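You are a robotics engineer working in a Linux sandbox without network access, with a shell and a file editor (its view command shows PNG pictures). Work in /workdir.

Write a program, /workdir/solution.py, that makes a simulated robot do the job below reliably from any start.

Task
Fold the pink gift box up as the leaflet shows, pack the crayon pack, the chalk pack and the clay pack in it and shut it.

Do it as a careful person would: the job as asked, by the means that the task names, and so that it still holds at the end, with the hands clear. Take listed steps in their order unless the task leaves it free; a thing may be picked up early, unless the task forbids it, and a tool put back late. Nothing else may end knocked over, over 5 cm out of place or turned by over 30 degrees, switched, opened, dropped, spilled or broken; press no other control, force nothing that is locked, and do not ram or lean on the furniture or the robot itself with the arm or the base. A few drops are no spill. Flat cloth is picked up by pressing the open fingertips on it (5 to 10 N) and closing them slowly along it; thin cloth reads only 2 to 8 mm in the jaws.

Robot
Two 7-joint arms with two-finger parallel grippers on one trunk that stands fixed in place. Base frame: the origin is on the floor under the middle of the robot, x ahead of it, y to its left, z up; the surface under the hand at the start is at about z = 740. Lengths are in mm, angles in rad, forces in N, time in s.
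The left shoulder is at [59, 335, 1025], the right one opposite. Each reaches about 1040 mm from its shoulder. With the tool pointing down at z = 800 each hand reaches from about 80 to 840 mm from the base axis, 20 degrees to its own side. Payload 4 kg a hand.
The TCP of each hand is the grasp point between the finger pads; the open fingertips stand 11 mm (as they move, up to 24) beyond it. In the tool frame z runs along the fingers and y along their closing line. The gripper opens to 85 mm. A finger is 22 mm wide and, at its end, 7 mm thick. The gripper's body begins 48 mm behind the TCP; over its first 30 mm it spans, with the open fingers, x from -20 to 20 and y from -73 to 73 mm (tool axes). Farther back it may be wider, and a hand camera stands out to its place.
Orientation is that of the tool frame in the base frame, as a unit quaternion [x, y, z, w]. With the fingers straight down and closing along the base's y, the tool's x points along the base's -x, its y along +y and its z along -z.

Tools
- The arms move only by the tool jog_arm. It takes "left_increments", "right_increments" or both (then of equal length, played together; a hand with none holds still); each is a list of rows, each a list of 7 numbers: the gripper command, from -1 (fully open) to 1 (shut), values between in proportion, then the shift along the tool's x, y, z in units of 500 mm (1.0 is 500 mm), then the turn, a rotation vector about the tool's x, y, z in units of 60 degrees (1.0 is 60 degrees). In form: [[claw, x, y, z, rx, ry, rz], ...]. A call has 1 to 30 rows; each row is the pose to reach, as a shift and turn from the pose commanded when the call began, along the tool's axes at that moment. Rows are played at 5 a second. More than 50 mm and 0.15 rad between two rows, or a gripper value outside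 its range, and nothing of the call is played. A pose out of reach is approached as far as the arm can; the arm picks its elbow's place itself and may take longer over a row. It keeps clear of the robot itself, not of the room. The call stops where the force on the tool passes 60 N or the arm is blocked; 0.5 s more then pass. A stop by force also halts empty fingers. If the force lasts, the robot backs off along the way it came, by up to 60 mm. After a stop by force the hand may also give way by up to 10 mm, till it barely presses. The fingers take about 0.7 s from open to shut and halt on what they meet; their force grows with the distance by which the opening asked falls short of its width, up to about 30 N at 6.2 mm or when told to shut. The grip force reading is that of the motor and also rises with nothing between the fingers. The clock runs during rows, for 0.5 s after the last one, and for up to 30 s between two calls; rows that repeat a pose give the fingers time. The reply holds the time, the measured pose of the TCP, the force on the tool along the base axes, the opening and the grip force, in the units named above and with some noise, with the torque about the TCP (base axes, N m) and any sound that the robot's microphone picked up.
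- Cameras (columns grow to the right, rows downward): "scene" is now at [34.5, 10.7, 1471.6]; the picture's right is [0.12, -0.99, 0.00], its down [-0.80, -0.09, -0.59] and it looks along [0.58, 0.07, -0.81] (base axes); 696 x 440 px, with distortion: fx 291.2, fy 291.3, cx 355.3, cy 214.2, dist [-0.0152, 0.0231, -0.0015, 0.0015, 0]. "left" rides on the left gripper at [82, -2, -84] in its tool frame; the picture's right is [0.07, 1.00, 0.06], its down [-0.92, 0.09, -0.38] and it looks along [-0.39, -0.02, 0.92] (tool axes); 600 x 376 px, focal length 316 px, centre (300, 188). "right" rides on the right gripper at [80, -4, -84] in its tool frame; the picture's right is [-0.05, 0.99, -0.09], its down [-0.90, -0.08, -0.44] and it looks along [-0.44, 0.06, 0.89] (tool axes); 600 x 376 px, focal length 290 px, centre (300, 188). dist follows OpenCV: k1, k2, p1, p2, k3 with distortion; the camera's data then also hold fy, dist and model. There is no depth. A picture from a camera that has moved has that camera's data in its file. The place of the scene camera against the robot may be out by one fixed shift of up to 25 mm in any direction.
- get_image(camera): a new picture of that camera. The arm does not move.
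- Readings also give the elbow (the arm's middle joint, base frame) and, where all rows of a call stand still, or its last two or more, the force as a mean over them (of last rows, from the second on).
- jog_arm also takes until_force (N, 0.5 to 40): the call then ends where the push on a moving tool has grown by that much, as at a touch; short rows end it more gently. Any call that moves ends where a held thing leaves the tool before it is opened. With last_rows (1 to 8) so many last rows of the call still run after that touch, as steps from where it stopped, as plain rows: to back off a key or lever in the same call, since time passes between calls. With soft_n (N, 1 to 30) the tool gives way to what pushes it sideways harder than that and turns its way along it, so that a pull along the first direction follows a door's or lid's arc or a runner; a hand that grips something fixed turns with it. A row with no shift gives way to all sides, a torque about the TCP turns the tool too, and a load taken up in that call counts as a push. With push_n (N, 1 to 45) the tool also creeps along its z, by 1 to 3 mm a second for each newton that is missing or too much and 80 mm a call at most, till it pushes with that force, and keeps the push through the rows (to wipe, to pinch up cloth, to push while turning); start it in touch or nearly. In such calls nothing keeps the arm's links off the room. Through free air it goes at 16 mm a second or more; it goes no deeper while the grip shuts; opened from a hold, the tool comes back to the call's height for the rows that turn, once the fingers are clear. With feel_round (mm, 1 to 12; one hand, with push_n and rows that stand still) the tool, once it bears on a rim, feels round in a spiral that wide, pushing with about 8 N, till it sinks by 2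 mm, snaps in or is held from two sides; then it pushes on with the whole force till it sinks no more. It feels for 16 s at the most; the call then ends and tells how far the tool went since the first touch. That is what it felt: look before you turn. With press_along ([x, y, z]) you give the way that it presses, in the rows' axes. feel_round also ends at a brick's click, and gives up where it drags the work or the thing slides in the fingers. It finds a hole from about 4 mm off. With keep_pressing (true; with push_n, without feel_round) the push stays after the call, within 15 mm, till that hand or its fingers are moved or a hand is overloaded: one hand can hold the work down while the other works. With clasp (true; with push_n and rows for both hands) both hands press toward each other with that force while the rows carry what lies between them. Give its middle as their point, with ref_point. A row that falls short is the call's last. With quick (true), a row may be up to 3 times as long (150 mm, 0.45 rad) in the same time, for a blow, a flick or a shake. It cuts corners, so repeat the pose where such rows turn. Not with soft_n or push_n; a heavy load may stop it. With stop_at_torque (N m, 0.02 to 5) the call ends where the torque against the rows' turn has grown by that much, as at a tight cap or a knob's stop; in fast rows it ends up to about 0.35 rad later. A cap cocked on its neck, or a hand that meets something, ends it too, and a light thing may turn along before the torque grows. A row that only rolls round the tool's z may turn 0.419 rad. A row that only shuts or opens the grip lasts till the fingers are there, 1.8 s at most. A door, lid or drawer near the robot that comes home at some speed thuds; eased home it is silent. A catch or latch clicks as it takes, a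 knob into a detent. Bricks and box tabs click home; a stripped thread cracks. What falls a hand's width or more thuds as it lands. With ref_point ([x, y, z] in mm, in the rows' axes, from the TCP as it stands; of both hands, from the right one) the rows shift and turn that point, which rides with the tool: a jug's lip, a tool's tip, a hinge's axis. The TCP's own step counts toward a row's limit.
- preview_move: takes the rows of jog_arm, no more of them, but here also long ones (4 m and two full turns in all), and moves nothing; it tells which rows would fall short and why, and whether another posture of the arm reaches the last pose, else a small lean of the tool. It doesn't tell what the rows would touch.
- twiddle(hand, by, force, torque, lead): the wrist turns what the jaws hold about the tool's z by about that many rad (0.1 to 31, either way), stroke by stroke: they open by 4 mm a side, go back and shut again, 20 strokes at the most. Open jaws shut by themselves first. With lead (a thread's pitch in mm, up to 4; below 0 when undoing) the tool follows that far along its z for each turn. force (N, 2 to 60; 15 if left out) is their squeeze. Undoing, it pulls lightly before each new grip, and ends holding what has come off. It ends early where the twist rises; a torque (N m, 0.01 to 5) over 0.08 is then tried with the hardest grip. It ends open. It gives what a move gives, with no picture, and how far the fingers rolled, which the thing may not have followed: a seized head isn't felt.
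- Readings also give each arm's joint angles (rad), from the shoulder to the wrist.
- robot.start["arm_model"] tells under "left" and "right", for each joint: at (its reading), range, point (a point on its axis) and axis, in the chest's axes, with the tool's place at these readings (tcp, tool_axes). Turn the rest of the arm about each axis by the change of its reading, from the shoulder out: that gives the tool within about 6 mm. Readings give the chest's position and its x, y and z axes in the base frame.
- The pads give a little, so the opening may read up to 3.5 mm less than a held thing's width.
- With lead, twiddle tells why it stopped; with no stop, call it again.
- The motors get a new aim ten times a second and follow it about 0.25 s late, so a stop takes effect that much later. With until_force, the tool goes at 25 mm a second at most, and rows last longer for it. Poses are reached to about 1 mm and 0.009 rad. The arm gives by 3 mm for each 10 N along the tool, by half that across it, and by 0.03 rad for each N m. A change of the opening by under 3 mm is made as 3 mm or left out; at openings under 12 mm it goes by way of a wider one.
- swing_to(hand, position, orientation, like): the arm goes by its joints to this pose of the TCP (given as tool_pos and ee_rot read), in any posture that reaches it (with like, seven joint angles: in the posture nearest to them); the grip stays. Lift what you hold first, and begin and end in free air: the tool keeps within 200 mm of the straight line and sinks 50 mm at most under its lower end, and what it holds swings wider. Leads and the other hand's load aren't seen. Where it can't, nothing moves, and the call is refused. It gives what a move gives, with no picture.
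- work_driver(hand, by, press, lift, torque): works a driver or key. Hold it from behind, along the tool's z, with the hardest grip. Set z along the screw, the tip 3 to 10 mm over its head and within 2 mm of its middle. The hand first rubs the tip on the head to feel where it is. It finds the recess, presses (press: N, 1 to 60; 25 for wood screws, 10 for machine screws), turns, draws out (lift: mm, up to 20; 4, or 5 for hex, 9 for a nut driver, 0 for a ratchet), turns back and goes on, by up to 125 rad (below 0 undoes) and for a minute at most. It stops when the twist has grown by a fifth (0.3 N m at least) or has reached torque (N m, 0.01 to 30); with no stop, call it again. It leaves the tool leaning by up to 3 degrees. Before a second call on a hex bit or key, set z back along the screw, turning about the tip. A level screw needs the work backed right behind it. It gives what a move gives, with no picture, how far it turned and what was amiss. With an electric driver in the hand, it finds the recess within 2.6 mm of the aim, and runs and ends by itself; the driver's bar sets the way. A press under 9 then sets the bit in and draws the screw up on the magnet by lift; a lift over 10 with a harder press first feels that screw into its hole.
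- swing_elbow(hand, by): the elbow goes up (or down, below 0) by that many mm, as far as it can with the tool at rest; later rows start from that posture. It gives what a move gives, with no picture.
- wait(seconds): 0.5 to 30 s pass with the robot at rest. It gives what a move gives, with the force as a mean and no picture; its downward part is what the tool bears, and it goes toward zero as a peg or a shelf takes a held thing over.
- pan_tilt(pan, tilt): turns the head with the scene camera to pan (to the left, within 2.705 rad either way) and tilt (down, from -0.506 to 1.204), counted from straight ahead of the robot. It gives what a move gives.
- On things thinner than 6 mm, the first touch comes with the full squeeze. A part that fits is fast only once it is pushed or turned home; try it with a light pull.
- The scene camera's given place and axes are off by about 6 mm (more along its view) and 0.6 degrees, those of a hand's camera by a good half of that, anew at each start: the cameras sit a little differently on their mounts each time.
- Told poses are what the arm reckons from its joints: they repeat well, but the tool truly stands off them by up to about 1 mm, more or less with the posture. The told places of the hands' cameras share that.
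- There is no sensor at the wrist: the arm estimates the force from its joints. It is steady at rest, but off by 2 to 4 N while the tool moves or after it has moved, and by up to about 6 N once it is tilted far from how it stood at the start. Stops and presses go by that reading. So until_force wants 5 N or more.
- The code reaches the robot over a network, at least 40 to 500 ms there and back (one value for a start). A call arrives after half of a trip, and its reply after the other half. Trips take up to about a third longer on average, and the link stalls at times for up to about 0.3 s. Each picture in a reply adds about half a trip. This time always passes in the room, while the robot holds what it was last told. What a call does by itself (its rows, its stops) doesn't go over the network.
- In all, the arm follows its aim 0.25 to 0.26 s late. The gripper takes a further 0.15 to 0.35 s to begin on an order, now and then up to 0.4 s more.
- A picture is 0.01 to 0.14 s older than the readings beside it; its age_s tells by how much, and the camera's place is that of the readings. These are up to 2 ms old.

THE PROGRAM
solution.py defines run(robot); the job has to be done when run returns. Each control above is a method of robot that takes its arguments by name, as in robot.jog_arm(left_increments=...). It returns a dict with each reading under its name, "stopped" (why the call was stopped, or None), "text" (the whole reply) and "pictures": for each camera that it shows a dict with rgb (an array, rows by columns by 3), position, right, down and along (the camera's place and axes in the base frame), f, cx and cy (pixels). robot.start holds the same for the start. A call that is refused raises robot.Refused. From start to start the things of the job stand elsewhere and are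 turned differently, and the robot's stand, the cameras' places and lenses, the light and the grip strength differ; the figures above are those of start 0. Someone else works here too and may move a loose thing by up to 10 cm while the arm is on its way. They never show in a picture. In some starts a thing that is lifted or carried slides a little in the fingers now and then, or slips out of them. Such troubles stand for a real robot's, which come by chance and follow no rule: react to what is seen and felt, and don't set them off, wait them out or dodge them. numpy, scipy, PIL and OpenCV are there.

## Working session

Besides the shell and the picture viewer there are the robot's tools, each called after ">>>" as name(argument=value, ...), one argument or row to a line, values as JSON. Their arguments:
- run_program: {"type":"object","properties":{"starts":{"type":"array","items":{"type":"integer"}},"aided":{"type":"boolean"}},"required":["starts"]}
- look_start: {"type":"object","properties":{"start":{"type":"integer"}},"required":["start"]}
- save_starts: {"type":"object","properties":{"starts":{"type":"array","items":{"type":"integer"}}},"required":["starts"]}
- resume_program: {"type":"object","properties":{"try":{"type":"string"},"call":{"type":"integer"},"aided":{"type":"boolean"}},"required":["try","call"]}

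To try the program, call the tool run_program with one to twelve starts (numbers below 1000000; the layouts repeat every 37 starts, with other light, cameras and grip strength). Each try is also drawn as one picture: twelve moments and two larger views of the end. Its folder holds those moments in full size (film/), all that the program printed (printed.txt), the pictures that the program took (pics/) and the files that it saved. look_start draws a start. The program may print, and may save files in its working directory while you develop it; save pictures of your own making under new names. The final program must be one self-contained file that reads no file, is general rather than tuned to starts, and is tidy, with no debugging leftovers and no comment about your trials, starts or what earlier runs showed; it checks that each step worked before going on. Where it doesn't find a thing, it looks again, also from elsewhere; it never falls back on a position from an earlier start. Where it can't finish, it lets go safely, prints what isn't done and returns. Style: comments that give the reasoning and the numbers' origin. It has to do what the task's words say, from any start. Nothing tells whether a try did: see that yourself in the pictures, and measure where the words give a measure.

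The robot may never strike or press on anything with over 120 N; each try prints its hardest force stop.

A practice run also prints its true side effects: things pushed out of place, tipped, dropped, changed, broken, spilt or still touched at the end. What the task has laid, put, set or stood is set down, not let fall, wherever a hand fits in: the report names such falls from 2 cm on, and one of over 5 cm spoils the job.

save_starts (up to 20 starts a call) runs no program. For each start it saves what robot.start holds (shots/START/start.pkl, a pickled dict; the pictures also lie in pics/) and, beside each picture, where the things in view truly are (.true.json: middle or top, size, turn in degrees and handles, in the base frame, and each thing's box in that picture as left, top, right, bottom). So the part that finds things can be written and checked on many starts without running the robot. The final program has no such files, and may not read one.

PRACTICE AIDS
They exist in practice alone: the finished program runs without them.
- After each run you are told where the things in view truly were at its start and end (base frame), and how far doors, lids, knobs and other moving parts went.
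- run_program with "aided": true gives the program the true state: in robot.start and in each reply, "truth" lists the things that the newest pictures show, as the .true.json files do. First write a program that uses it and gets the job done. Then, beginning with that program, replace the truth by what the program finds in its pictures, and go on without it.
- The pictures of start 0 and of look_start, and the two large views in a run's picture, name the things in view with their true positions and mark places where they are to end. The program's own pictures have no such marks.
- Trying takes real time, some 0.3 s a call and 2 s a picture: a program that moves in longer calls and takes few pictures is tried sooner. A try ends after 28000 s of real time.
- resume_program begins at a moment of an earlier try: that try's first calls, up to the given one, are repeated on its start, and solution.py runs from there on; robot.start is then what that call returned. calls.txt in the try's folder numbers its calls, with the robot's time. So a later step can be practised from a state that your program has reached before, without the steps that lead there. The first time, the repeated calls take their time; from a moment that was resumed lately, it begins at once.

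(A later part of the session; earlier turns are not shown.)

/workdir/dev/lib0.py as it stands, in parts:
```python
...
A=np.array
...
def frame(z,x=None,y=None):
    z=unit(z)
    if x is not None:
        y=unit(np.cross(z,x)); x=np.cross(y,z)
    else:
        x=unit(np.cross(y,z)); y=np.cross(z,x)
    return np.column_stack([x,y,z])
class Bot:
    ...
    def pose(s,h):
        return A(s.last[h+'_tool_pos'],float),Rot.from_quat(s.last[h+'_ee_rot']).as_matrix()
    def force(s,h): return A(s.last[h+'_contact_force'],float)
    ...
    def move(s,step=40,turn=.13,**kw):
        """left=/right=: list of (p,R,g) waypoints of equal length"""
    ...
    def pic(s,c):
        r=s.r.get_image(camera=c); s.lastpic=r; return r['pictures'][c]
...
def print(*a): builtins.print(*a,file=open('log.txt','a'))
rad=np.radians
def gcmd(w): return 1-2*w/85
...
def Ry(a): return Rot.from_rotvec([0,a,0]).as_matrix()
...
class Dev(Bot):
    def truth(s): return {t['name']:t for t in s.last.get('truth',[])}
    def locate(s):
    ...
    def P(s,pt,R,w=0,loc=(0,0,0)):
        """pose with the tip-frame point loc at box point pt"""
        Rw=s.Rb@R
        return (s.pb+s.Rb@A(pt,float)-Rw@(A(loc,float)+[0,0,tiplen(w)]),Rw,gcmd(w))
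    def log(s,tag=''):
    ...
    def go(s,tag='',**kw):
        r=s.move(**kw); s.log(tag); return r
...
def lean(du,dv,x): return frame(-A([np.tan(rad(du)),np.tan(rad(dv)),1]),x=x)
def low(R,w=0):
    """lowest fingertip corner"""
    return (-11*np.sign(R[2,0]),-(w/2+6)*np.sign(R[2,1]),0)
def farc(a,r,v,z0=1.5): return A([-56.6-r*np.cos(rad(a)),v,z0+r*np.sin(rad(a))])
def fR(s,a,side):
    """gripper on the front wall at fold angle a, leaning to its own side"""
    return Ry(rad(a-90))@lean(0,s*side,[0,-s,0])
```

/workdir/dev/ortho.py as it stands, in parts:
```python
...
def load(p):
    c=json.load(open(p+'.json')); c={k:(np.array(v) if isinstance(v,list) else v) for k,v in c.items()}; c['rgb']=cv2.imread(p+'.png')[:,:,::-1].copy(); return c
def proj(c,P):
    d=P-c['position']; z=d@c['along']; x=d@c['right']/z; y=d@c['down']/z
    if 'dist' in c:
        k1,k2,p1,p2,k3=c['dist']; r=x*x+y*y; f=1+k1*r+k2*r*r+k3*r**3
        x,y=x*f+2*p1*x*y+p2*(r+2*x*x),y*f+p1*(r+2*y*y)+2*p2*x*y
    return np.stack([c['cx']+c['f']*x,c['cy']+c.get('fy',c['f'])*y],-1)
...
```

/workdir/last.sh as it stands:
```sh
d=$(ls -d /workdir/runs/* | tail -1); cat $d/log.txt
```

```bash
cd /workdir; cut -c1-80 runs/015_start30/calls.txt | tail -12
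cat > dev/e4.py <<'E'
def run(robot):
    b=Dev(robot); b.locate()
    G=lambda a,dz=0,w=0:b.P(farc(a,27,-10)+[0,0,dz],fR(-1,a,30),w)
    st={'a':90}
    def to(a,dz=-2,w=0,tag=None):
        n=max(1,int(abs(a-st['a'])/6)+1)
        b.move(right=[G(x,dz,w) for x in np.linspace(st['a'],a,n+1)[1:]]); st['a']=a
        if tag: F(tag)
    def F(tag):
        T=b.truth(); print(tag,b.last['time_s'],T['pink gift box front wall']['now'],(b.Rb.T@A(b.last['right_wrist_torque'])).round(2),(b.Rb.T@b.force('right')).round())
    def rest(tag,a):
        to(a,0); b.move(right=[G(a,0,24)]*3); F(tag+' rest'); b.move(right=[G(a,0,0)]*3)
    to(130,tag='max'); rest('first',68)
    to(45,tag='rev'); rest('after 45',62)
    to(30,tag='rev'); rest('after 30',56)
    to(130,tag='max'); rest('second',68)
    for i in range(3): to(130); to(70)
    rest('cycles',68)
    to(130,tag='max')
    for i in range(2): b.last=robot.wait(seconds=30); F('hold')
    rest('hold60',72)
E
cat dev/lib0.py dev/e4.py > solution.py
```

```text
6 15.6 s jog_arm
7 18.0 s jog_arm
8 20.3 s jog_arm
9 21.7 s jog_arm
10 23.6 s jog_arm
11 26.6 s jog_arm
12 28.1 s jog_arm
13 31.1 s jog_arm
14 31.5 s get_image
15 35.8 s jog_arm
16 38.1 s jog_arm
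17 38.4 s get_image
```

>>> resume_program(
  try="015_start30",
  call=12,
  aided=true,
)

```text
start 30: the program ran to its end; ended at 159 s after 31 calls; force stops 0; side effects: gift box front is still touched; picture: runs/017_start30/film.png
truly, at the start (base frame, mm): pink gift box middle [450.0, 192.0, 745.0], turned -92.0 degrees; crayon pack middle [746.0, -181.0, 758.0], turned 84.0 degrees; pink gift box inside top [454.0, 192.0, 746.0], turned -92.0 degrees; chalk pack middle [667.0, -203.0, 761.0], turned -95.0 degrees; clay pack middle [593.0, -215.0, 759.0], turned -42.0 degrees; orange paint bottle middle [447.0, -338.0, 806.0], turned -78.0 degrees; gift board middle [678.0, -205.0, 746.0], turned 104.0 degrees; pink gift box front wall middle [365.0, 195.0, 745.0], turned to 0.0 degrees (shut 90.0, open 0.0); pink gift box right inner wall middle [443.0, 5.0, 745.0], turned to 0.0 degrees (shut 90.0, open 0.0); pink gift box right outer wall middle [446.0, 69.0, 745.0], turned to -0.0 degrees (shut 90.0, open 0.0); pink gift box back wall middle [536.0, 189.0, 745.0], turned to -0.0 degrees (shut 90.0, open 0.0); pink gift box right front ear middle [362.0, 80.0, 745.0], turned to -0.0 degrees (shut 90.0, open 0.0); pink gift box right wall top middle [444.0, 37.0, 745.0], turned to 0.0 degrees (shut 90.0, open 0.0); pink gift box left outer wall middle [455.0, 314.0, 745.0], turned to -0.0 degrees (shut 90.0, open 0.0); pink gift box left front ear middle [371.0, 310.0, 745.0], turned to -0.0 degrees (shut 90.0, open 0.0); pink gift box right back ear middle [530.0, 74.0, 745.0], turned to 0.0 degrees (shut 90.0, open 0.0)
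truly, at the end (base frame, mm): pink gift box middle [463.0, 223.0, 745.0], turned -93.0 degrees; crayon pack middle [746.0, -181.0, 758.0], turned 84.0 degrees; pink gift box inside top [467.0, 223.0, 746.0], turned -93.0 degrees; chalk pack middle [667.0, -203.0, 761.0], turned -95.0 degrees; clay pack middle [593.0, -215.0, 759.0], turned -42.0 degrees; pink gift box front wall middle [397.0, 227.0, 772.0], turned to 71.9 degrees (shut 90.0, open 0.0); pink gift box right front ear middle [391.0, 112.0, 771.0], turned to 0.0 degrees (shut 90.0, open 0.0); pink gift box right outer wall middle [456.0, 101.0, 745.0], turned to 0.2 degrees (shut 90.0, open 0.0); pink gift box left front ear middle [404.0, 341.0, 771.0], turned to 0.0 degrees (shut 90.0, open 0.0); pink gift box right wall top middle [454.0, 68.0, 745.0], turned to -0.0 degrees (shut 90.0, open 0.0); pink gift box back wall middle [548.0, 218.0, 745.0], turned to -0.0 degrees (shut 90.0, open 0.0); pink gift box left wall top middle [472.0, 377.0, 745.0], turned to -0.0 degrees (shut 90.0, open 0.0); pink gift box right inner wall middle [452.0, 36.0, 745.0], turned to -0.0 degrees (shut 90.0, open 0.0); pink gift box left outer wall middle [470.0, 345.0, 745.0], turned to 0.2 degrees (shut 90.0, open 0.0); pink gift box left inner wall middle [473.0, 409.0, 745.0], turned to 0.0 degrees (shut 90.0, open 0.0); pink gift box right back ear middle [540.0, 103.0, 745.0], turned to 0.1 degrees (shut 90.0, open 0.0)
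truly, parts that move: pink gift box front wall turns from 90 (shut) to 0 (open) degrees: 0 at the start, 0 to 130.2 on the way, 71.9 at the end; pink gift box right inner wall turns from 90 (shut) to 0 (open) degrees: 0 at the start, 0 to 0 on the way, -0 at the end; pink gift box right outer wall turns from 90 (shut) to 0 (open) degrees: -0 at the start, -0 to 0.3 on the way, 0.2 at the end; pink gift box back wall turns from 90 (shut) to 0 (open) degrees: -0 at the start, -0.2 to 0.1 on the way, -0 at the end; pink gift box right front ear turns from 90 (shut) to 0 (open) degrees: -0 at the start, -0 to -0 on the way, 0 at the end; pink gift box right wall top turns from 90 (shut) to 0 (open) degrees: 0 at the start, 0 to 0 on the way, -0 at the end; pink gift box left outer wall turns from 90 (shut) to 0 (open) degrees: -0 at the start, -0 to 0.3 on the way, 0.2 at the end; pink gift box left front ear turns from 90 (shut) to 0 (open) degrees: -0 at the start, -0 to 0.1 on the way, 0 at the end
```

```bash
cd /workdir; sh last.sh
```

```text
max 30.3 129.5 [-0.4  -0.37 -0.31] [-1. -2.  6.]
first rest 35.3 65.9 [0.25 0.01 0.04] [-0. -1.  2.]
rev 39.8 44.9 [ 0.03  0.12 -0.02] [-1. -1.  7.]
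after 45 rest 43.1 61.9 [-0.    0.05 -0.14] [-0. -0.  3.]
rev 47.9 32.9 [-0.52  1.02 -0.01] [-2. -1. 14.]
after 30 rest 51.6 56.1 [-0.1   0.01 -0.31] [-1.  1.  2.]
max 56.9 130.2 [-0.47 -0.79 -0.44] [-3. -3.  7.]
second rest 61.8 68.0 [0.38 0.02 0.11] [-0. -3.  3.]
cycles rest 85.0 67.7 [-0.19  0.07 -0.2 ] [-0.  2.  2.]
max 90.1 130.1 [-0.3  -0.59 -0.47] [-4. -3.  6.]
hold 121.0 130.2 [-0.25 -0.52 -0.51] [-4. -3.  7.]
hold 151.8 130.2 [-0.26 -0.5  -0.49] [-4. -3.  7.]
hold60 rest 156.5 71.9 [-0.06 -0.1  -0.19] [-2.  0.  2.]
```

```bash
cd /workdir; python3 - <<'E'
s=open('dev/e4.py').read()
s=s[:s.index("    def rest(")]+'''    def rest(tag,a):
        to(a,0); b.move(right=[G(a,2,44)]*5); F(tag+' rest'); b.move(right=[G(a,0,0)]*4)
    to(130,tag='max'); rest('first',82)
    to(40,tag='rev'); rest('from below',50); rest('from above',80)
    to(130,tag='max'); rest('second',82)
    to(130,tag='max')
    for i in range(2): b.last=robot.wait(seconds=30)
    rest('hold60',88)
    b.move(right=[G(85,2,44)]*5)
    for i in range(2): b.last=robot.wait(seconds=20); F('free')
'''
open('dev/e4.py','w').write(s)
E
cat dev/lib0.py dev/e4.py > solution.py
```

```text
(no output)
```

>>> resume_program(
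  try="015_start30",
  call=12,
  aided=true,
)

```text
start 30: the program ran to its end; ended at 174 s after 24 calls; force stops 0; side effects: none; picture: runs/018_start30/film.png
truly, at the start (base frame, mm): pink gift box middle [450.0, 192.0, 745.0], turned -92.0 degrees; crayon pack middle [746.0, -181.0, 758.0], turned 84.0 degrees; pink gift box inside top [454.0, 192.0, 746.0], turned -92.0 degrees; chalk pack middle [667.0, -203.0, 761.0], turned -95.0 degrees; clay pack middle [593.0, -215.0, 759.0], turned -42.0 degrees; orange paint bottle middle [447.0, -338.0, 806.0], turned -78.0 degrees; gift board middle [678.0, -205.0, 746.0], turned 104.0 degrees; pink gift box front wall middle [365.0, 195.0, 745.0], turned to 0.0 degrees (shut 90.0, open 0.0); pink gift box right inner wall middle [443.0, 5.0, 745.0], turned to 0.0 degrees (shut 90.0, open 0.0); pink gift box right outer wall middle [446.0, 69.0, 745.0], turned to -0.0 degrees (shut 90.0, open 0.0); pink gift box back wall middle [536.0, 189.0, 745.0], turned to -0.0 degrees (shut 90.0, open 0.0); pink gift box right front ear middle [362.0, 80.0, 745.0], turned to -0.0 degrees (shut 90.0, open 0.0); pink gift box right wall top middle [444.0, 37.0, 745.0], turned to 0.0 degrees (shut 90.0, open 0.0); pink gift box left outer wall middle [455.0, 314.0, 745.0], turned to -0.0 degrees (shut 90.0, open 0.0); pink gift box left front ear middle [371.0, 310.0, 745.0], turned to -0.0 degrees (shut 90.0, open 0.0); pink gift box right back ear middle [530.0, 74.0, 745.0], turned to 0.0 degrees (shut 90.0, open 0.0)
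truly, at the end (base frame, mm): pink gift box middle [463.0, 224.0, 745.0], turned -93.0 degrees; crayon pack middle [746.0, -181.0, 758.0], turned 84.0 degrees; pink gift box inside top [467.0, 224.0, 746.0], turned -93.0 degrees; chalk pack middle [667.0, -203.0, 761.0], turned -95.0 degrees; clay pack middle [593.0, -215.0, 759.0], turned -42.0 degrees; pink gift box front wall middle [401.0, 228.0, 773.0], turned to 77.6 degrees (shut 90.0, open 0.0); pink gift box right front ear middle [395.0, 113.0, 772.0], turned to 0.0 degrees (shut 90.0, open 0.0); pink gift box right outer wall middle [457.0, 102.0, 745.0], turned to 0.0 degrees (shut 90.0, open 0.0); pink gift box right wall top middle [455.0, 70.0, 745.0], turned to -0.0 degrees (shut 90.0, open 0.0); pink gift box left front ear middle [408.0, 343.0, 772.0], turned to 0.1 degrees (shut 90.0, open 0.0); pink gift box back wall middle [549.0, 220.0, 745.0], turned to -0.0 degrees (shut 90.0, open 0.0); pink gift box right inner wall middle [453.0, 38.0, 745.0], turned to 0.0 degrees (shut 90.0, open 0.0); pink gift box left outer wall middle [470.0, 347.0, 745.0], turned to 0.0 degrees (shut 90.0, open 0.0); pink gift box left wall top middle [472.0, 379.0, 745.0], turned to -0.0 degrees (shut 90.0, open 0.0); pink gift box left inner wall middle [474.0, 411.0, 745.0], turned to 0.0 degrees (shut 90.0, open 0.0); pink gift box left back ear middle [554.0, 334.0, 745.0], turned to 0.1 degrees (shut 90.0, open 0.0)
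truly, parts that move: pink gift box front wall turns from 90 (shut) to 0 (open) degrees: 0 at the start, 0 to 130.6 on the way, 77.6 at the end; pink gift box right inner wall turns from 90 (shut) to 0 (open) degrees: 0 at the start, 0 to 0 on the way, 0 at the end; pink gift box right outer wall turns from 90 (shut) to 0 (open) degrees: -0 at the start, -0 to 0.1 on the way, 0 at the end; pink gift box back wall turns from 90 (shut) to 0 (open) degrees: -0 at the start, -0 to 0.1 on the way, -0 at the end; pink gift box right front ear turns from 90 (shut) to 0 (open) degrees: -0 at the start, -0 to -0 on the way, 0 at the end; pink gift box right wall top turns from 90 (shut) to 0 (open) degrees: 0 at the start, 0 to 0 on the way, -0 at the end; pink gift box left outer wall turns from 90 (shut) to 0 (open) degrees: -0 at the start, -0 to 0.1 on the way, 0 at the end; pink gift box left front ear turns from 90 (shut) to 0 (open) degrees: -0 at the start, -0 to 0.1 on the way, 0.1 at the end
```

```bash
cd /workdir; sh last.sh
```

```text
max 30.3 129.9 [-0.5  -0.51 -0.39] [-3. -2.  5.]
first rest 34.8 66.2 [0.16 0.21 0.13] [ 1. -2.  4.]
rev 40.4 39.4 [0.14 0.17 0.14] [-1. -2. 10.]
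from below rest 43.5 50.8 [-0.02  0.02 -0.09] [-1. -0.  3.]
from above rest 49.1 66.2 [ 0.04 -0.12 -0.19] [-1. -1.  3.]
max 53.5 130.3 [-0.25 -0.78 -0.69] [-5. -3.  9.]
second rest 58.0 70.0 [-0.13 -0.18 -0.02] [-1. -1.  4.]
max 62.8 130.5 [-0.22 -0.6  -0.48] [-3. -4.  8.]
hold60 rest 128.7 77.6 [ 0.31 -0.06 -0.08] [-1. -3.  2.]
free 153.1 77.6 [ 0.05 -0.09 -0.33] [-1.  1.  1.]
free 173.9 77.6 [ 0.06 -0.1  -0.32] [-1.  1.  1.]
```

```bash
cd /workdir
cat > dev/e5.py <<'E'
def run(robot):
    b=Dev(robot); b.locate()
    c=b.pic('left'); p,R=b.pose('left')
    C=R.T@np.column_stack([c['right'],c['down'],c['along']]); cp=R.T@(A(c['position'])-p)
    Rc=frame([0,-1,0],y=[0,0,-1]); Rt=Rc@C.T
    b.move(left=[(A([480,230,1080])-Rt@cp,Rt,-1)],right=[(A([480,-130,980]),frame([0,0,-1],x=[-1,0,0]),1)])
    out=[]
    for x,g in(([-1,0,0],1),([0,1,0],1),([0,1,0],gcmd(45))):
        b.move(right=[(A([480,-130,980]),frame([0,0,-1],x=x),g)]*5); out.append((b.pic('left'),b.pose('right')))
    pickle.dump(out,open('g.pkl','wb'))
E
cat dev/lib0.py dev/e5.py > solution.py
```

```text
(no output)
```

>>> run_program(
  starts=[30],
  aided=true,
)

```text
start 30: the program ran to its end; ended at 15 s after 8 calls; force stops 0; side effects: none; picture: runs/019_start30/film.png
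truly, at the start (base frame, mm): pink gift box middle [450.0, 192.0, 745.0], turned -92.0 degrees; crayon pack middle [746.0, -181.0, 758.0], turned 84.0 degrees; pink gift box inside top [454.0, 192.0, 746.0], turned -92.0 degrees; chalk pack middle [667.0, -203.0, 761.0], turned -95.0 degrees; clay pack middle [593.0, -215.0, 759.0], turned -42.0 degrees; orange paint bottle middle [447.0, -338.0, 806.0], turned -78.0 degrees; gift board middle [678.0, -205.0, 746.0], turned 104.0 degrees; pink gift box front wall middle [365.0, 195.0, 745.0], turned to 0.0 degrees (shut 90.0, open 0.0); pink gift box right inner wall middle [443.0, 5.0, 745.0], turned to 0.0 degrees (shut 90.0, open 0.0); pink gift box right outer wall middle [446.0, 69.0, 745.0], turned to -0.0 degrees (shut 90.0, open 0.0); pink gift box back wall middle [536.0, 189.0, 745.0], turned to -0.0 degrees (shut 90.0, open 0.0); pink gift box right front ear middle [362.0, 80.0, 745.0], turned to -0.0 degrees (shut 90.0, open 0.0); pink gift box right wall top middle [444.0, 37.0, 745.0], turned to 0.0 degrees (shut 90.0, open 0.0); pink gift box left outer wall middle [455.0, 314.0, 745.0], turned to -0.0 degrees (shut 90.0, open 0.0); pink gift box left front ear middle [371.0, 310.0, 745.0], turned to -0.0 degrees (shut 90.0, open 0.0); pink gift box right back ear middle [530.0, 74.0, 745.0], turned to 0.0 degrees (shut 90.0, open 0.0)
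truly, at the end (base frame, mm): pink gift box middle [450.0, 192.0, 745.0], turned -92.0 degrees; crayon pack middle [746.0, -181.0, 758.0], turned 84.0 degrees; pink gift box inside top [454.0, 192.0, 746.0], turned -92.0 degrees; chalk pack middle [667.0, -203.0, 761.0], turned -95.0 degrees; clay pack middle [593.0, -215.0, 759.0], turned -42.0 degrees; pink gift box right inner wall middle [443.0, 5.0, 745.0], turned to 0.0 degrees (shut 90.0, open 0.0); orange paint bottle middle [447.0, -338.0, 806.0], turned -78.0 degrees; pink gift box right wall top middle [444.0, 37.0, 745.0], turned to 0.0 degrees (shut 90.0, open 0.0); pink gift box right outer wall middle [446.0, 69.0, 745.0], turned to -0.0 degrees (shut 90.0, open 0.0); pink gift box right back ear middle [530.0, 74.0, 745.0], turned to 0.0 degrees (shut 90.0, open 0.0); pink gift box back wall middle [536.0, 189.0, 745.0], turned to -0.0 degrees (shut 90.0, open 0.0); gift board middle [678.0, -205.0, 746.0], turned 104.0 degrees; pink gift box right front ear middle [362.0, 80.0, 745.0], turned to -0.0 degrees (shut 90.0, open 0.0); pink gift box front wall middle [365.0, 195.0, 745.0], turned to 0.0 degrees (shut 90.0, open 0.0); pink gift box right lid wing middle [617.0, 82.0, 745.0], turned to 0.0 degrees (shut 90.0, open 0.0); pink gift box lid middle [620.0, 185.0, 745.0], turned to -0.0 degrees (shut 90.0, open 0.0)
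truly, parts that move: pink gift box front wall turns from 90 (shut) to 0 (open) degrees: 0 at the start, 0 to 0 on the way, 0 at the end; pink gift box right inner wall turns from 90 (shut) to 0 (open) degrees: 0 at the start, 0 to 0 on the way, 0 at the end; pink gift box right outer wall turns from 90 (shut) to 0 (open) degrees: -0 at the start, -0 to -0 on the way, -0 at the end; pink gift box back wall turns from 90 (shut) to 0 (open) degrees: -0 at the start, -0 to -0 on the way, -0 at the end; pink gift box right front ear turns from 90 (shut) to 0 (open) degrees: -0 at the start, -0 to -0 on the way, -0 at the end; pink gift box right wall top turns from 90 (shut) to 0 (open) degrees: 0 at the start, 0 to 0 on the way, 0 at the end; pink gift box left outer wall turns from 90 (shut) to 0 (open) degrees: -0 at the start, -0 to -0 on the way, -0 at the end; pink gift box left front ear turns from 90 (shut) to 0 (open) degrees: -0 at the start, -0 to -0 on the way, -0 at the end
```

```bash
cd /workdir; python3 - <<'E'
import pickle,glob,sys,numpy as np,cv2
sys.path.insert(0,'dev'); from ortho import proj
out=pickle.load(open(sorted(glob.glob('runs/*/g.pkl'))[-1],'rb')); ims=[]
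for i,(c,(p,R)) in enumerate(out):
    c={k:(np.array(v) if isinstance(v,list) else v) for k,v in c.items()}
    Z,X=np.meshgrid(np.arange(-230,40,.5),np.arange(-90,130 if i==0 else 90,.5),indexing='ij')
    P=p+Z[...,None]*R[:,2]+X[...,None]*R[:,0 if i==0 else 1]
    m=proj(c,P).astype(np.float32); im=cv2.remap(np.asarray(c['rgb']),m[...,0],m[...,1],cv2.INTER_CUBIC)[:,:,::-1].copy()
    im=(255*(im/255.)**.6).astype(np.uint8)
    for z in range(-220,40,20):
        cv2.putText(im,str(z),(0,(z+230)*2+4),0,.35,(0,0,255))
        for x in range(-80,130,20): cv2.circle(im,((x+90)*2,(z+230)*2),1,(0,255,0) if x else (0,0,255),-1)
    ims.append(im)
cv2.imwrite('v/a.png',np.hstack(ims))
E
```

```text
(no output)
```

View /workdir/v/a.png

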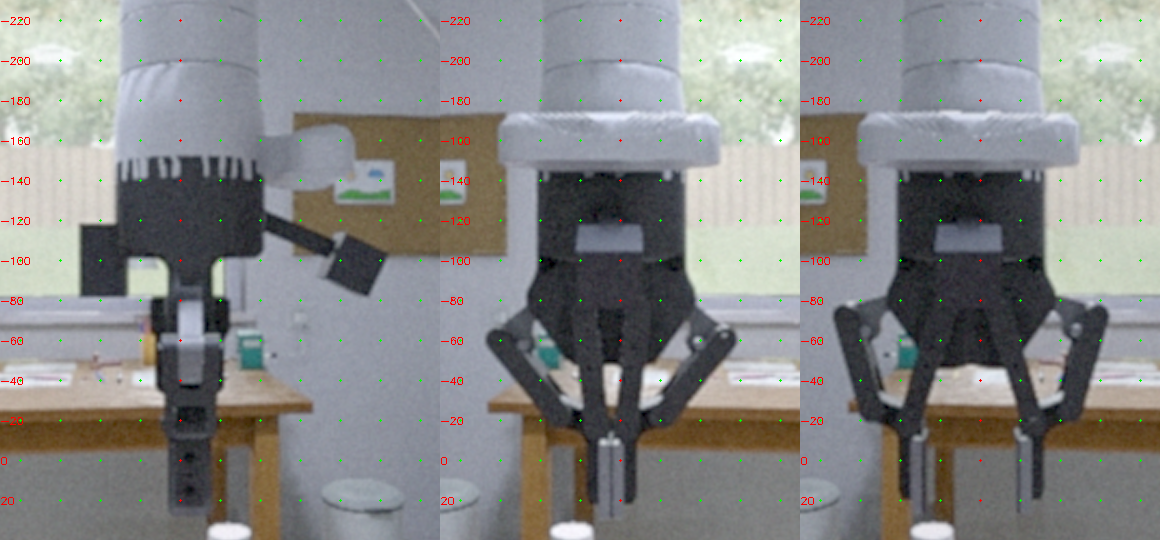

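```bash
cd /workdir
cat > dev/s2.py <<'E'
def farc(a,r,v,z0=1.5): return A([-56.6-r*np.cos(rad(a)),v,z0+r*np.sin(rad(a))])
def fR(s,a,side): return Ry(rad(a-90))@lean(0,s*side,[0,-s,0])
def rng(a,b,d=6): return np.linspace(a,b,int(abs(b-a)/d)+2)[1:]
def wait(b,t):
    while t>0: b.last=b.r.wait(seconds=min(t,30)); t-=30
def front(b):
    H=lean(20,-35,[0,1,0]); w=40; loc=(0,w/2,0); V=30
    RV=lambda t:fR(1,90-t,0)
    hold=lambda z,v=V:b.P([25,v,z],H,0,low(H))
    b.go('a',left=[b.P([-125,100,150],RV(12),w,loc)],right=[hold(150,-120)])
    b.move(left=[b.P([-122,V,10],RV(12),w,loc)],right=[hold(20)])
    b.go('z',left=[b.P([-122,V,-.5],RV(12),w,loc)],right=[hold(-13)],step=4)
    b.go('lift',left=[b.P(farc(0,44,V,-.5),RV(12),w,loc)]+[b.P(farc(a,42,V,1),RV(12),w,loc) for a in range(5,51,5)],step=6)
    b.go('rel',left=[b.P(farc(a,r,V,1),RV(12),w,loc) for a,r in((40,50),(30,56),(25,75))],step=8)
    b.go('up',left=[b.P([-125,V,4],RV(20),w,loc)]*2+[b.P([u,V,z],RV(t),w,loc) for u,z,t in((-103,4,20),(-98,14,20),(-88,24,20),(-72,30,15),(-58,28,0))],step=8)
    b.locate()
    b.go('close',left=[b.P([-58,V,28],fR(1,90,35*k/5),x,(0,x/2,0)) for k,x in enumerate((40,34,28,22,16,10))]+[b.P(farc(90,27,V),fR(1,90,35),0)]*3)
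    b.go('off',right=[hold(20),hold(100,-150)])
    G=lambda a,dz=0:b.P(farc(a,27,V)+[0,0,dz],fR(1,a,35),0)
    b.go('over',left=[G(a,-2) for a in rng(90,141)]); wait(b,30)
    b.go('back',left=[G(a,0) for a in rng(141,90)])
def back(b):
    V=30
    def G(t,dz=0,a=None):
        a=max(90,t-10) if a is None else a
        return b.P(farc(a,27,V)+[113.2*(1-np.cos(rad(t))),0,113.2*np.sin(rad(t))+dz],fR(1,a,35),0)
    b.pb-=b.Rb[:,0]*60
    H=lean(35,-45,[0,1,0]); hold=lambda z,v=-40:b.P([86,v,z],H,0,low(H))
    b.go('drag',left=[G(0,1)],right=[hold(30)],step=20)
    b.go('hold',right=[hold(-13)],step=6)
    b.go('open',left=[G(t) for t in rng(0,50)])
    b.go('open',left=[G(t,-7*(t-50)/45) for t in rng(50,95)])
    b.pic('scene')
    b.go('off',right=[hold(20),hold(60,-190)])
    b.go('over',left=[G(t,-7*min(1,(150-t)/30)) for t in rng(95,135)])
    b.go('over',left=[G(t,-7*min(1,(150-t)/30)) for t in rng(135,150)]); b.pic('scene'); wait(b,30); b.log('held')
    b.go('back',left=[G(t,2) for t in rng(150,80)])
    b.go('back',left=[G(t,2*t/80) for t in rng(80,0)])
    b.pb+=b.Rb[:,0]*60
    b.go('drag',left=[G(0,0)],step=20)
def run(robot):
    b=Dev(robot); b.locate()
    front(b); back(b)
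E
cat dev/lib0.py dev/s2.py > solution.py
```

```text
(no output)
```

>>> run_program(
  starts=[30],
  aided=true,
)

```text
start 30: the program ran to its end; ended at 115 s after 24 calls; force stops 0; side effects: none; picture: runs/020_start30/film.png
truly, at the start (base frame, mm): pink gift box middle [450.0, 192.0, 745.0], turned -92.0 degrees; crayon pack middle [746.0, -181.0, 758.0], turned 84.0 degrees; pink gift box inside top [454.0, 192.0, 746.0], turned -92.0 degrees; chalk pack middle [667.0, -203.0, 761.0], turned -95.0 degrees; clay pack middle [593.0, -215.0, 759.0], turned -42.0 degrees; orange paint bottle middle [447.0, -338.0, 806.0], turned -78.0 degrees; gift board middle [678.0, -205.0, 746.0], turned 104.0 degrees; pink gift box front wall middle [365.0, 195.0, 745.0], turned to 0.0 degrees (shut 90.0, open 0.0); pink gift box right inner wall middle [443.0, 5.0, 745.0], turned to 0.0 degrees (shut 90.0, open 0.0); pink gift box right outer wall middle [446.0, 69.0, 745.0], turned to -0.0 degrees (shut 90.0, open 0.0); pink gift box back wall middle [536.0, 189.0, 745.0], turned to -0.0 degrees (shut 90.0, open 0.0); pink gift box right front ear middle [362.0, 80.0, 745.0], turned to -0.0 degrees (shut 90.0, open 0.0); pink gift box right wall top middle [444.0, 37.0, 745.0], turned to 0.0 degrees (shut 90.0, open 0.0); pink gift box left outer wall middle [455.0, 314.0, 745.0], turned to -0.0 degrees (shut 90.0, open 0.0); pink gift box left front ear middle [371.0, 310.0, 745.0], turned to -0.0 degrees (shut 90.0, open 0.0); pink gift box right back ear middle [530.0, 74.0, 745.0], turned to 0.0 degrees (shut 90.0, open 0.0)
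truly, at the end (base frame, mm): pink gift box middle [458.0, 193.0, 745.0], turned -92.0 degrees; crayon pack middle [746.0, -181.0, 758.0], turned 84.0 degrees; pink gift box inside top [462.0, 192.0, 746.0], turned -92.0 degrees; chalk pack middle [667.0, -203.0, 761.0], turned -95.0 degrees; clay pack middle [593.0, -215.0, 759.0], turned -42.0 degrees; pink gift box front wall middle [372.0, 196.0, 745.0], turned to 0.0 degrees (shut 90.0, open 0.0); pink gift box left front ear middle [378.0, 311.0, 745.0], turned to 0.0 degrees (shut 90.0, open 0.0); pink gift box right inner wall middle [450.0, 6.0, 745.0], turned to -0.0 degrees (shut 90.0, open 0.0); pink gift box right wall top middle [451.0, 38.0, 745.0], turned to -0.0 degrees (shut 90.0, open 0.0); pink gift box left outer wall middle [462.0, 315.0, 745.0], turned to 0.0 degrees (shut 90.0, open 0.0); pink gift box right outer wall middle [453.0, 70.0, 745.0], turned to 0.0 degrees (shut 90.0, open 0.0); pink gift box right back ear middle [537.0, 74.0, 745.0], turned to 0.0 degrees (shut 90.0, open 0.0); pink gift box left wall top middle [464.0, 347.0, 745.0], turned to -0.0 degrees (shut 90.0, open 0.0); pink gift box back wall middle [543.0, 189.0, 745.0], turned to -0.0 degrees (shut 90.0, open 0.0); pink gift box left inner wall middle [465.0, 379.0, 745.0], turned to -0.0 degrees (shut 90.0, open 0.0); pink gift box left back ear middle [546.0, 304.0, 745.0], turned to 0.0 degrees (shut 90.0, open 0.0)
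truly, parts that move: pink gift box front wall turns from 90 (shut) to 0 (open) degrees: 0 at the start, 0 to 0 on the way, 0 at the end; pink gift box right inner wall turns from 90 (shut) to 0 (open) degrees: 0 at the start, 0 to 0 on the way, -0 at the end; pink gift box right outer wall turns from 90 (shut) to 0 (open) degrees: -0 at the start, -0 to -0 on the way, 0 at the end; pink gift box back wall turns from 90 (shut) to 0 (open) degrees: -0 at the start, -0 to -0 on the way, -0 at the end; pink gift box right front ear turns from 90 (shut) to 0 (open) degrees: -0 at the start, -0 to -0 on the way, 0 at the end; pink gift box right wall top turns from 90 (shut) to 0 (open) degrees: 0 at the start, 0 to 0 on the way, -0 at the end; pink gift box left outer wall turns from 90 (shut) to 0 (open) degrees: -0 at the start, -0 to -0 on the way, 0 at the end; pink gift box left front ear turns from 90 (shut) to 0 (open) degrees: -0 at the start, -0 to -0 on the way, 0 at the end
```

```bash
cd /workdir; sh last.sh
```

```text
a t=3.5 box[0, 0, 2] y-2 t0  |l -105.6,100.2,153.5 F-0,1,1 |r 22.2,-111.2,157.4 F-1,-3,0
z t=8.8 box[1, 0, 2] y-2 t0  |l -102.9,29.9,4.7 F-0,2,3 |r 23.5,39.2,8.5 F-6,-7,22
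lift t=12.4 box[9, 2, 2] y-2 t0  |l -64.3,29.9,37.1 F-0,2,-1 |r 29.2,40.3,8.4 F-1,-4,16
rel t=14.6 box[9, 2, 2] y-2 t0  |l -105.1,30.3,36.9 F-1,1,-1 |r 29.2,40.3,8.4 F-2,-4,16
  SHORT left 70.8 0.234 [0.621, 0.44, 0.222, 2.527, 0.063, -0.031, 1.115]
up t=16.2 box[9, 2, 2] y-2 t0  |l -103.6,28.8,30.3 F-1,1,1 |r 29.1,40.3,8.4 F-1,-4,16
close t=19.2 box[0, 0, 2] y-2 t0  |l -56.6,30.8,29.5 F1,1,-2 |r 20.2,38.5,8.4 F-1,-4,16
off t=22.0 box[-2, -2, 2] y-2 t0  |l -56.4,30.7,29.4 F1,1,-1 |r 21.4,-139.6,107.5 F-1,-2,1
over t=24.6 box[-2, -2, 2] y-2 t0  |l -35.6,29.7,17.4 F-1,-0,-0 |r 21.5,-139.8,107.9 F-0,-2,1
back t=58.1 box[-2, -2, 2] y-2 t0  |l -56.1,30.8,29.6 F-0,1,-1 |r 21.6,-139.7,107.6 F-4,-0,2
drag t=61.1 box[58, -2, 2] y-2 t0  |l -56.6,30.1,29.7 F2,0,-2 |r 85.7,-32.0,40.0 F-3,-3,1
hold t=63.5 box[58, -2, 2] y-2 t0  |l -56.9,29.9,29.9 F2,0,-1 |r 85.8,-31.6,9.1 F-4,-8,21
open t=66.2 box[59, -1, 2] y-2 t0  |l -16.0,29.8,116.0 F1,-0,-1 |r 85.9,-31.6,9.1 F-4,-8,21
open t=68.6 box[59, -1, 2] y-2 t0  |l 66.2,29.8,134.8 F0,0,-1 |r 85.9,-31.5,9.1 F-4,-8,21
off t=71.7 box[59, -1, 2] y-2 t0  |l 66.2,30.2,134.7 F-0,1,-0 |r 84.5,-180.4,69.3 F-1,-2,2
over t=74.0 box[59, -1, 2] y-2 t0  |l 152.5,30.1,100.5 F0,-0,-1 |r 84.7,-180.5,69.6 F-2,-2,3
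  SHORT left 9.9 0.062 [-0.195, 1.452, -0.576, 0.4, -0.11, 2.054, 1.211]
over t=75.5 box[59, -1, 2] y-2 t0  |l 170.6,30.2,82.8 F-1,0,-2 |r 85.0,-180.4,69.5 F-2,-2,3
held t=106.9 box[59, -1, 2] y-2 t0  |l 170.8,30.1,82.8 F-1,-0,-2 |r 84.9,-180.4,69.4 F-2,-2,3
back t=110.1 box[59, -1, 2] y-2 t0  |l 37.2,29.8,141.7 F1,0,-0 |r 84.9,-180.4,69.4 F-3,-3,3
back t=113.8 box[59, -1, 2] y-2 t0  |l -56.6,30.1,27.3 F-1,1,-0 |r 84.9,-180.3,69.4 F-3,-3,3
drag t=115.2 box[-1, -1, 2] y-2 t0  |l -55.7,30.5,28.2 F-0,-0,-2 |r 24.9,-180.3,69.4 F-3,-3,3
```

```bash
cd /workdir; cat > dev/s2.py <<'E'
def farc(a,r,v,z0=1.5): return A([-56.6-r*np.cos(rad(a)),v,z0+r*np.sin(rad(a))])
def barc(a,r,v,z0=1.5): return farc(a,r,v,z0)+[113.2,0,0]
def fR(s,a,side): return Ry(rad(a-90))@lean(0,s*side,[0,-s,0])
def rng(a,b,d=6): return np.linspace(a,b,int(abs(b-a)/d)+2)[1:]
def wait(b,t):
    while t>0: b.last=b.r.wait(seconds=min(t,30)); t-=30
def walls(b):
    w=60; loc=(0,w/2,0); V=25; L=170.8
    RV=lambda t:fR(1,90-t,0)
    H=lean(35,-45,[0,1,0]); hold=lambda z,v=0:b.P([86,v,z],H,0,low(H))
    b.go('a',left=[b.P([-125,100,150],RV(7),w,loc)],right=[hold(150,-120)])
    b.move(left=[b.P([-122,V,10],RV(7),w,loc)],right=[hold(20)])
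    b.go('z',left=[b.P([-122,V,-.5],RV(7),w,loc)],right=[hold(-17)],step=4)
    b.go('push',left=[b.P(barc(0,L-9,V,-.5),RV(7),w,loc)],step=5)
    b.go('lift',left=[b.P(barc(a,L-9,V,1),RV(7),w,loc) for a in rng(0,34,2)])
    b.go('rel',left=[b.P(barc(a,L+r,V,1),RV(7),w,loc) for a,r in((28,-7),(22,-3),(18,12))],step=8)
    b.go('in',left=[b.P([u,V,z],RV(7),w,loc) for u,z in((-125,30),(-125,4),(-112,4))],step=10)
    b.pic('scene')
def run(robot):
    b=Dev(robot); b.locate()
    walls(b)
E
cat dev/lib0.py dev/s2.py > solution.py
```

```text
(no output)
```

>>> run_program(
  starts=[30],
  aided=true,
)

```text
start 30: the program ran to its end; ended at 20 s after 8 calls; force stops 0; side effects: gift box is still touched; gift box back is still touched; picture: runs/021_start30/film.png
truly, at the start (base frame, mm): pink gift box middle [450.0, 192.0, 745.0], turned -92.0 degrees; crayon pack middle [746.0, -181.0, 758.0], turned 84.0 degrees; pink gift box inside top [454.0, 192.0, 746.0], turned -92.0 degrees; chalk pack middle [667.0, -203.0, 761.0], turned -95.0 degrees; clay pack middle [593.0, -215.0, 759.0], turned -42.0 degrees; orange paint bottle middle [447.0, -338.0, 806.0], turned -78.0 degrees; gift board middle [678.0, -205.0, 746.0], turned 104.0 degrees; pink gift box front wall middle [365.0, 195.0, 745.0], turned to 0.0 degrees (shut 90.0, open 0.0); pink gift box right inner wall middle [443.0, 5.0, 745.0], turned to 0.0 degrees (shut 90.0, open 0.0); pink gift box right outer wall middle [446.0, 69.0, 745.0], turned to -0.0 degrees (shut 90.0, open 0.0); pink gift box back wall middle [536.0, 189.0, 745.0], turned to -0.0 degrees (shut 90.0, open 0.0); pink gift box right front ear middle [362.0, 80.0, 745.0], turned to -0.0 degrees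 (shut 90.0, open 0.0); pink gift box right wall top middle [444.0, 37.0, 745.0], turned to 0.0 degrees (shut 90.0, open 0.0); pink gift box left outer wall middle [455.0, 314.0, 745.0], turned to -0.0 degrees (shut 90.0, open 0.0); pink gift box left front ear middle [371.0, 310.0, 745.0], turned to -0.0 degrees (shut 90.0, open 0.0); pink gift box right back ear middle [530.0, 74.0, 745.0], turned to 0.0 degrees (shut 90.0, open 0.0)
truly, at the end (base frame, mm): pink gift box middle [454.0, 194.0, 749.0], turned -92.0 degrees; crayon pack middle [746.0, -181.0, 758.0], turned 84.0 degrees; pink gift box inside top [458.0, 193.0, 750.0], turned -92.0 degrees; chalk pack middle [667.0, -203.0, 761.0], turned -95.0 degrees; clay pack middle [593.0, -215.0, 759.0], turned -42.0 degrees; pink gift box back wall middle [539.0, 190.0, 745.0], turned to 4.6 degrees (shut 90.0, open 0.0); pink gift box front wall middle [369.0, 197.0, 756.0], turned to 0.7 degrees (shut 90.0, open 0.0); pink gift box lid middle [623.0, 187.0, 745.0], turned to 0.3 degrees (shut 90.0, open 0.0); pink gift box left front ear middle [375.0, 312.0, 756.0], turned to 0.0 degrees (shut 90.0, open 0.0); pink gift box right back ear middle [533.0, 75.0, 745.0], turned to 0.1 degrees (shut 90.0, open 0.0); pink gift box right lid wing middle [619.0, 83.0, 745.0], turned to 0.1 degrees (shut 90.0, open 0.0); pink gift box left back ear middle [542.0, 305.0, 745.0], turned to 0.0 degrees (shut 90.0, open 0.0); pink gift box left lid wing middle [628.0, 290.0, 745.0], turned to 0.1 degrees (shut 90.0, open 0.0); pink gift box left outer wall middle [459.0, 316.0, 750.0], turned to 1.1 degrees (shut 90.0, open 0.0); pink gift box right front ear middle [365.0, 82.0, 756.0], turned to 0.0 degrees (shut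 90.0, open 0.0); pink gift box right outer wall middle [449.0, 71.0, 750.0], turned to 1.1 degrees (shut 90.0, open 0.0)
truly, parts that move: pink gift box front wall turns from 90 (shut) to 0 (open) degrees: 0 at the start, 0 to 6.3 on the way, 0.7 at the end; pink gift box right inner wall turns from 90 (shut) to 0 (open) degrees: 0 at the start, 0 to 0 on the way, 0 at the end; pink gift box right outer wall turns from 90 (shut) to 0 (open) degrees: -0 at the start, -0 to 1.5 on the way, 1.1 at the end; pink gift box back wall turns from 90 (shut) to 0 (open) degrees: -0 at the start, -0 to 29.9 on the way, 4.6 at the end; pink gift box right front ear turns from 90 (shut) to 0 (open) degrees: -0 at the start, -0 to -0 on the way, 0 at the end; pink gift box right wall top turns from 90 (shut) to 0 (open) degrees: 0 at the start, 0 to 0 on the way, 0 at the end; pink gift box left outer wall turns from 90 (shut) to 0 (open) degrees: -0 at the start, -0 to 1.4 on the way, 1.1 at the end; pink gift box left front ear turns from 90 (shut) to 0 (open) degrees: -0 at the start, -0 to -0 on the way, 0 at the end
```

```bash
cd /workdir; sh last.sh
```

```text
a t=3.9 box[0, 0, 2] y-2 t0  |l -96.1,100.1,152.9 F-1,0,0 |r 85.5,-111.5,159.2 F-3,-3,2
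z t=8.6 box[1, 0, 2] y-2 t0  |l -92.9,24.4,3.8 F-1,1,0 |r 85.9,8.8,9.2 F-8,-9,27
push t=10.2 box[3, 1, 2] y-2 t0  |l -80.1,25.9,3.4 F-6,1,2 |r 87.8,9.7,9.0 F-5,-6,24
lift t=14.7 box[11, 1, 30] y-2 t30 B=30 F=6 LO=1 RO=2 |l -52.1,25.5,95.5 F-8,2,0 |r 88.9,9.7,9.2 F-5,-5,24
rel t=17.3 box[4, 2, 7] y-2 t6 B=6 F=1 RO=1 |l -87.8,24.7,60.8 F0,1,-0 |r 88.8,9.7,9.0 F-4,-5,22
in t=19.7 box[4, 2, 6] y-2 t5 B=5 F=1 LO=1 RO=1 |l -82.3,24.8,7.3 F-1,2,-1 |r 88.8,9.7,9.0 F-5,-5,23
```

```bash
cd /workdir; python3 - <<'E'
s=open('dev/s2.py').read()
s=s[:s.index("    b.go('lift'")]+'''    b.go('lift',left=[b.P(barc(a,L-9,V,1),RV(7),w,loc) for a in rng(0,40,2.5)])
    b.go('rel',left=[b.P(barc(a,L+r,V,1),RV(7),w,loc) for a,r in((32,-7),(24,-5),(18,-3),(16,12))],step=8)
    b.go('in',left=[b.P([u,V,z],RV(7),w,loc) for u,z in((-125,30),(-125,4),(-101,4))],step=10)
    tip=lambda a:barc(a,L-9,V)+[0,0,-18]
    b.go('up',left=[b.P(tip(a),RV(7),w,loc) for a in rng(8,50,3)])
    b.go('up',left=[b.P(tip(a),RV(7*(90-a)/40),w,loc) for a in rng(50,89,4)])
    def G(t,dz=0,a=None,w=0):
        a=max(90,t-10) if a is None else a
        return b.P(farc(a,27,V)+[113.2*(1-np.cos(rad(t))),0,113.2*np.sin(rad(t))+dz],fR(1,a,35),w)
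    b.pb+=b.Rb[:,0]*3
    b.pic('scene')
    b.go('close',left=[b.P(barc(90,141,V)-[1.5,0,0],fR(1,90,35*k/5),x,(0,x/2,0)) for k,x in enumerate((52,44,36,28,18,10))]+[G(90)]*3)
    b.go('press',left=[G(t,-7) for t in rng(90,97)])
    b.go('off',right=[hold(20),hold(40,-190)])
    b.go('over',left=[G(t,-7*min(1,(150-t)/30)) for t in rng(97,130)])
    p0=b.pb.copy(); path=[]
    for t in rng(130,150,2): b.pb=p0-b.Rb[:,0]*5*(t-130); path.append(G(t,-7*min(1,(150-t)/30)))
    b.pb=p0
    b.go('over',left=path); b.pic('scene'); wait(b,30); b.log('held')
    b.go('back',left=path[::-1]+[G(t,-5) for t in rng(130,70)])
    b.go('back',left=[G(t,-5*t/70) for t in rng(70,0)])
    b.go('over',left=[G(0,-2,a) for a in rng(90,141)]); wait(b,30)
    b.go('back',left=[G(0,0,a) for a in rng(141,90)])
def run(robot):
    b=Dev(robot); b.locate()
    walls(b)
'''
open('dev/s2.py','w').write(s)
E
cat dev/lib0.py dev/s2.py > solution.py
```

```text
(no output)
```

>>> run_program(
  starts=[30],
  aided=true,
)

```text
start 30: the program ran to its end; ended at 115 s after 22 calls; force stops 0; side effects: gift box front is still touched; picture: runs/022_start30/film.png
truly, at the start (base frame, mm): pink gift box middle [450.0, 192.0, 745.0], turned -92.0 degrees; crayon pack middle [746.0, -181.0, 758.0], turned 84.0 degrees; pink gift box inside top [454.0, 192.0, 746.0], turned -92.0 degrees; chalk pack middle [667.0, -203.0, 761.0], turned -95.0 degrees; clay pack middle [593.0, -215.0, 759.0], turned -42.0 degrees; orange paint bottle middle [447.0, -338.0, 806.0], turned -78.0 degrees; gift board middle [678.0, -205.0, 746.0], turned 104.0 degrees; pink gift box front wall middle [365.0, 195.0, 745.0], turned to 0.0 degrees (shut 90.0, open 0.0); pink gift box right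 inner wall middle [443.0, 5.0, 745.0], turned to 0.0 degrees (shut 90.0, open 0.0); pink gift box right outer wall middle [446.0, 69.0, 745.0], turned to -0.0 degrees (shut 90.0, open 0.0); pink gift box back wall middle [536.0, 189.0, 745.0], turned to -0.0 degrees (shut 90.0, open 0.0); pink gift box right front ear middle [362.0, 80.0, 745.0], turned to -0.0 degrees (shut 90.0, open 0.0); pink gift box right wall top middle [444.0, 37.0, 745.0], turned to 0.0 degrees (shut 90.0, open 0.0); pink gift box left outer wall middle [455.0, 314.0, 745.0], turned to -0.0 degrees (shut 90.0, open 0.0); pink gift box left front ear middle [371.0, 310.0, 745.0], turned to -0.0 degrees (shut 90.0, open 0.0); pink gift box right back ear middle [530.0, 74.0, 745.0], turned to 0.0 degrees (shut 90.0, open 0.0)
truly, at the end (base frame, mm): pink gift box middle [453.0, 193.0, 746.0], turned -92.0 degrees; crayon pack middle [746.0, -181.0, 758.0], turned 84.0 degrees; pink gift box inside top [457.0, 193.0, 747.0], turned -92.0 degrees; chalk pack middle [667.0, -203.0, 761.0], turned -95.0 degrees; clay pack middle [593.0, -215.0, 759.0], turned -42.0 degrees; pink gift box front wall middle [397.0, 195.0, 775.0], turned to 88.9 degrees (shut 90.0, open 0.0); pink gift box left front ear middle [401.0, 310.0, 774.0], turned to -1.1 degrees (shut 90.0, open 0.0); pink gift box right lid wing middle [561.0, 86.0, 845.0], turned to 0.1 degrees (shut 90.0, open 0.0); pink gift box right back ear middle [519.0, 76.0, 770.0], turned to 0.2 degrees (shut 90.0, open 0.0); pink gift box left outer wall middle [458.0, 315.0, 745.0], turned to 0.2 degrees (shut 90.0, open 0.0); pink gift box right inner wall middle [447.0, 6.0, 746.0], turned to -0.1 degrees (shut 90.0, open 0.0); pink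 gift box right wall top middle [448.0, 38.0, 746.0], turned to 0.0 degrees (shut 90.0, open 0.0); pink gift box back wall middle [524.0, 190.0, 771.0], turned to 62.5 degrees (shut 90.0, open 0.0); pink gift box left wall top middle [459.0, 348.0, 745.0], turned to -0.0 degrees (shut 90.0, open 0.0); pink gift box right outer wall middle [449.0, 70.0, 746.0], turned to 0.0 degrees (shut 90.0, open 0.0); pink gift box left back ear middle [527.0, 305.0, 769.0], turned to 0.0 degrees (shut 90.0, open 0.0)
truly, parts that move: pink gift box front wall turns from 90 (shut) to 0 (open) degrees: 0 at the start, -8.4 to 139.9 on the way, 88.9 at the end; pink gift box right inner wall turns from 90 (shut) to 0 (open) degrees: 0 at the start, -6 to 0 on the way, -0.1 at the end; pink gift box right outer wall turns from 90 (shut) to 0 (open) degrees: -0 at the start, -13.1 to 1.9 on the way, 0 at the end; pink gift box back wall turns from 90 (shut) to 0 (open) degrees: -0 at the start, -0 to 89.9 on the way, 62.5 at the end; pink gift box right front ear turns from 90 (shut) to 0 (open) degrees: -0 at the start, -0 to -0 on the way, 0 at the end; pink gift box right wall top turns from 90 (shut) to 0 (open) degrees: 0 at the start, -6.8 to 0 on the way, 0 at the end; pink gift box left outer wall turns from 90 (shut) to 0 (open) degrees: -0 at the start, -3.2 to 1.9 on the way, 0.2 at the end; pink gift box left front ear turns from 90 (shut) to 0 (open) degrees: -0 at the start, -7.2 to -0 on the way, -1.1 at the end
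```

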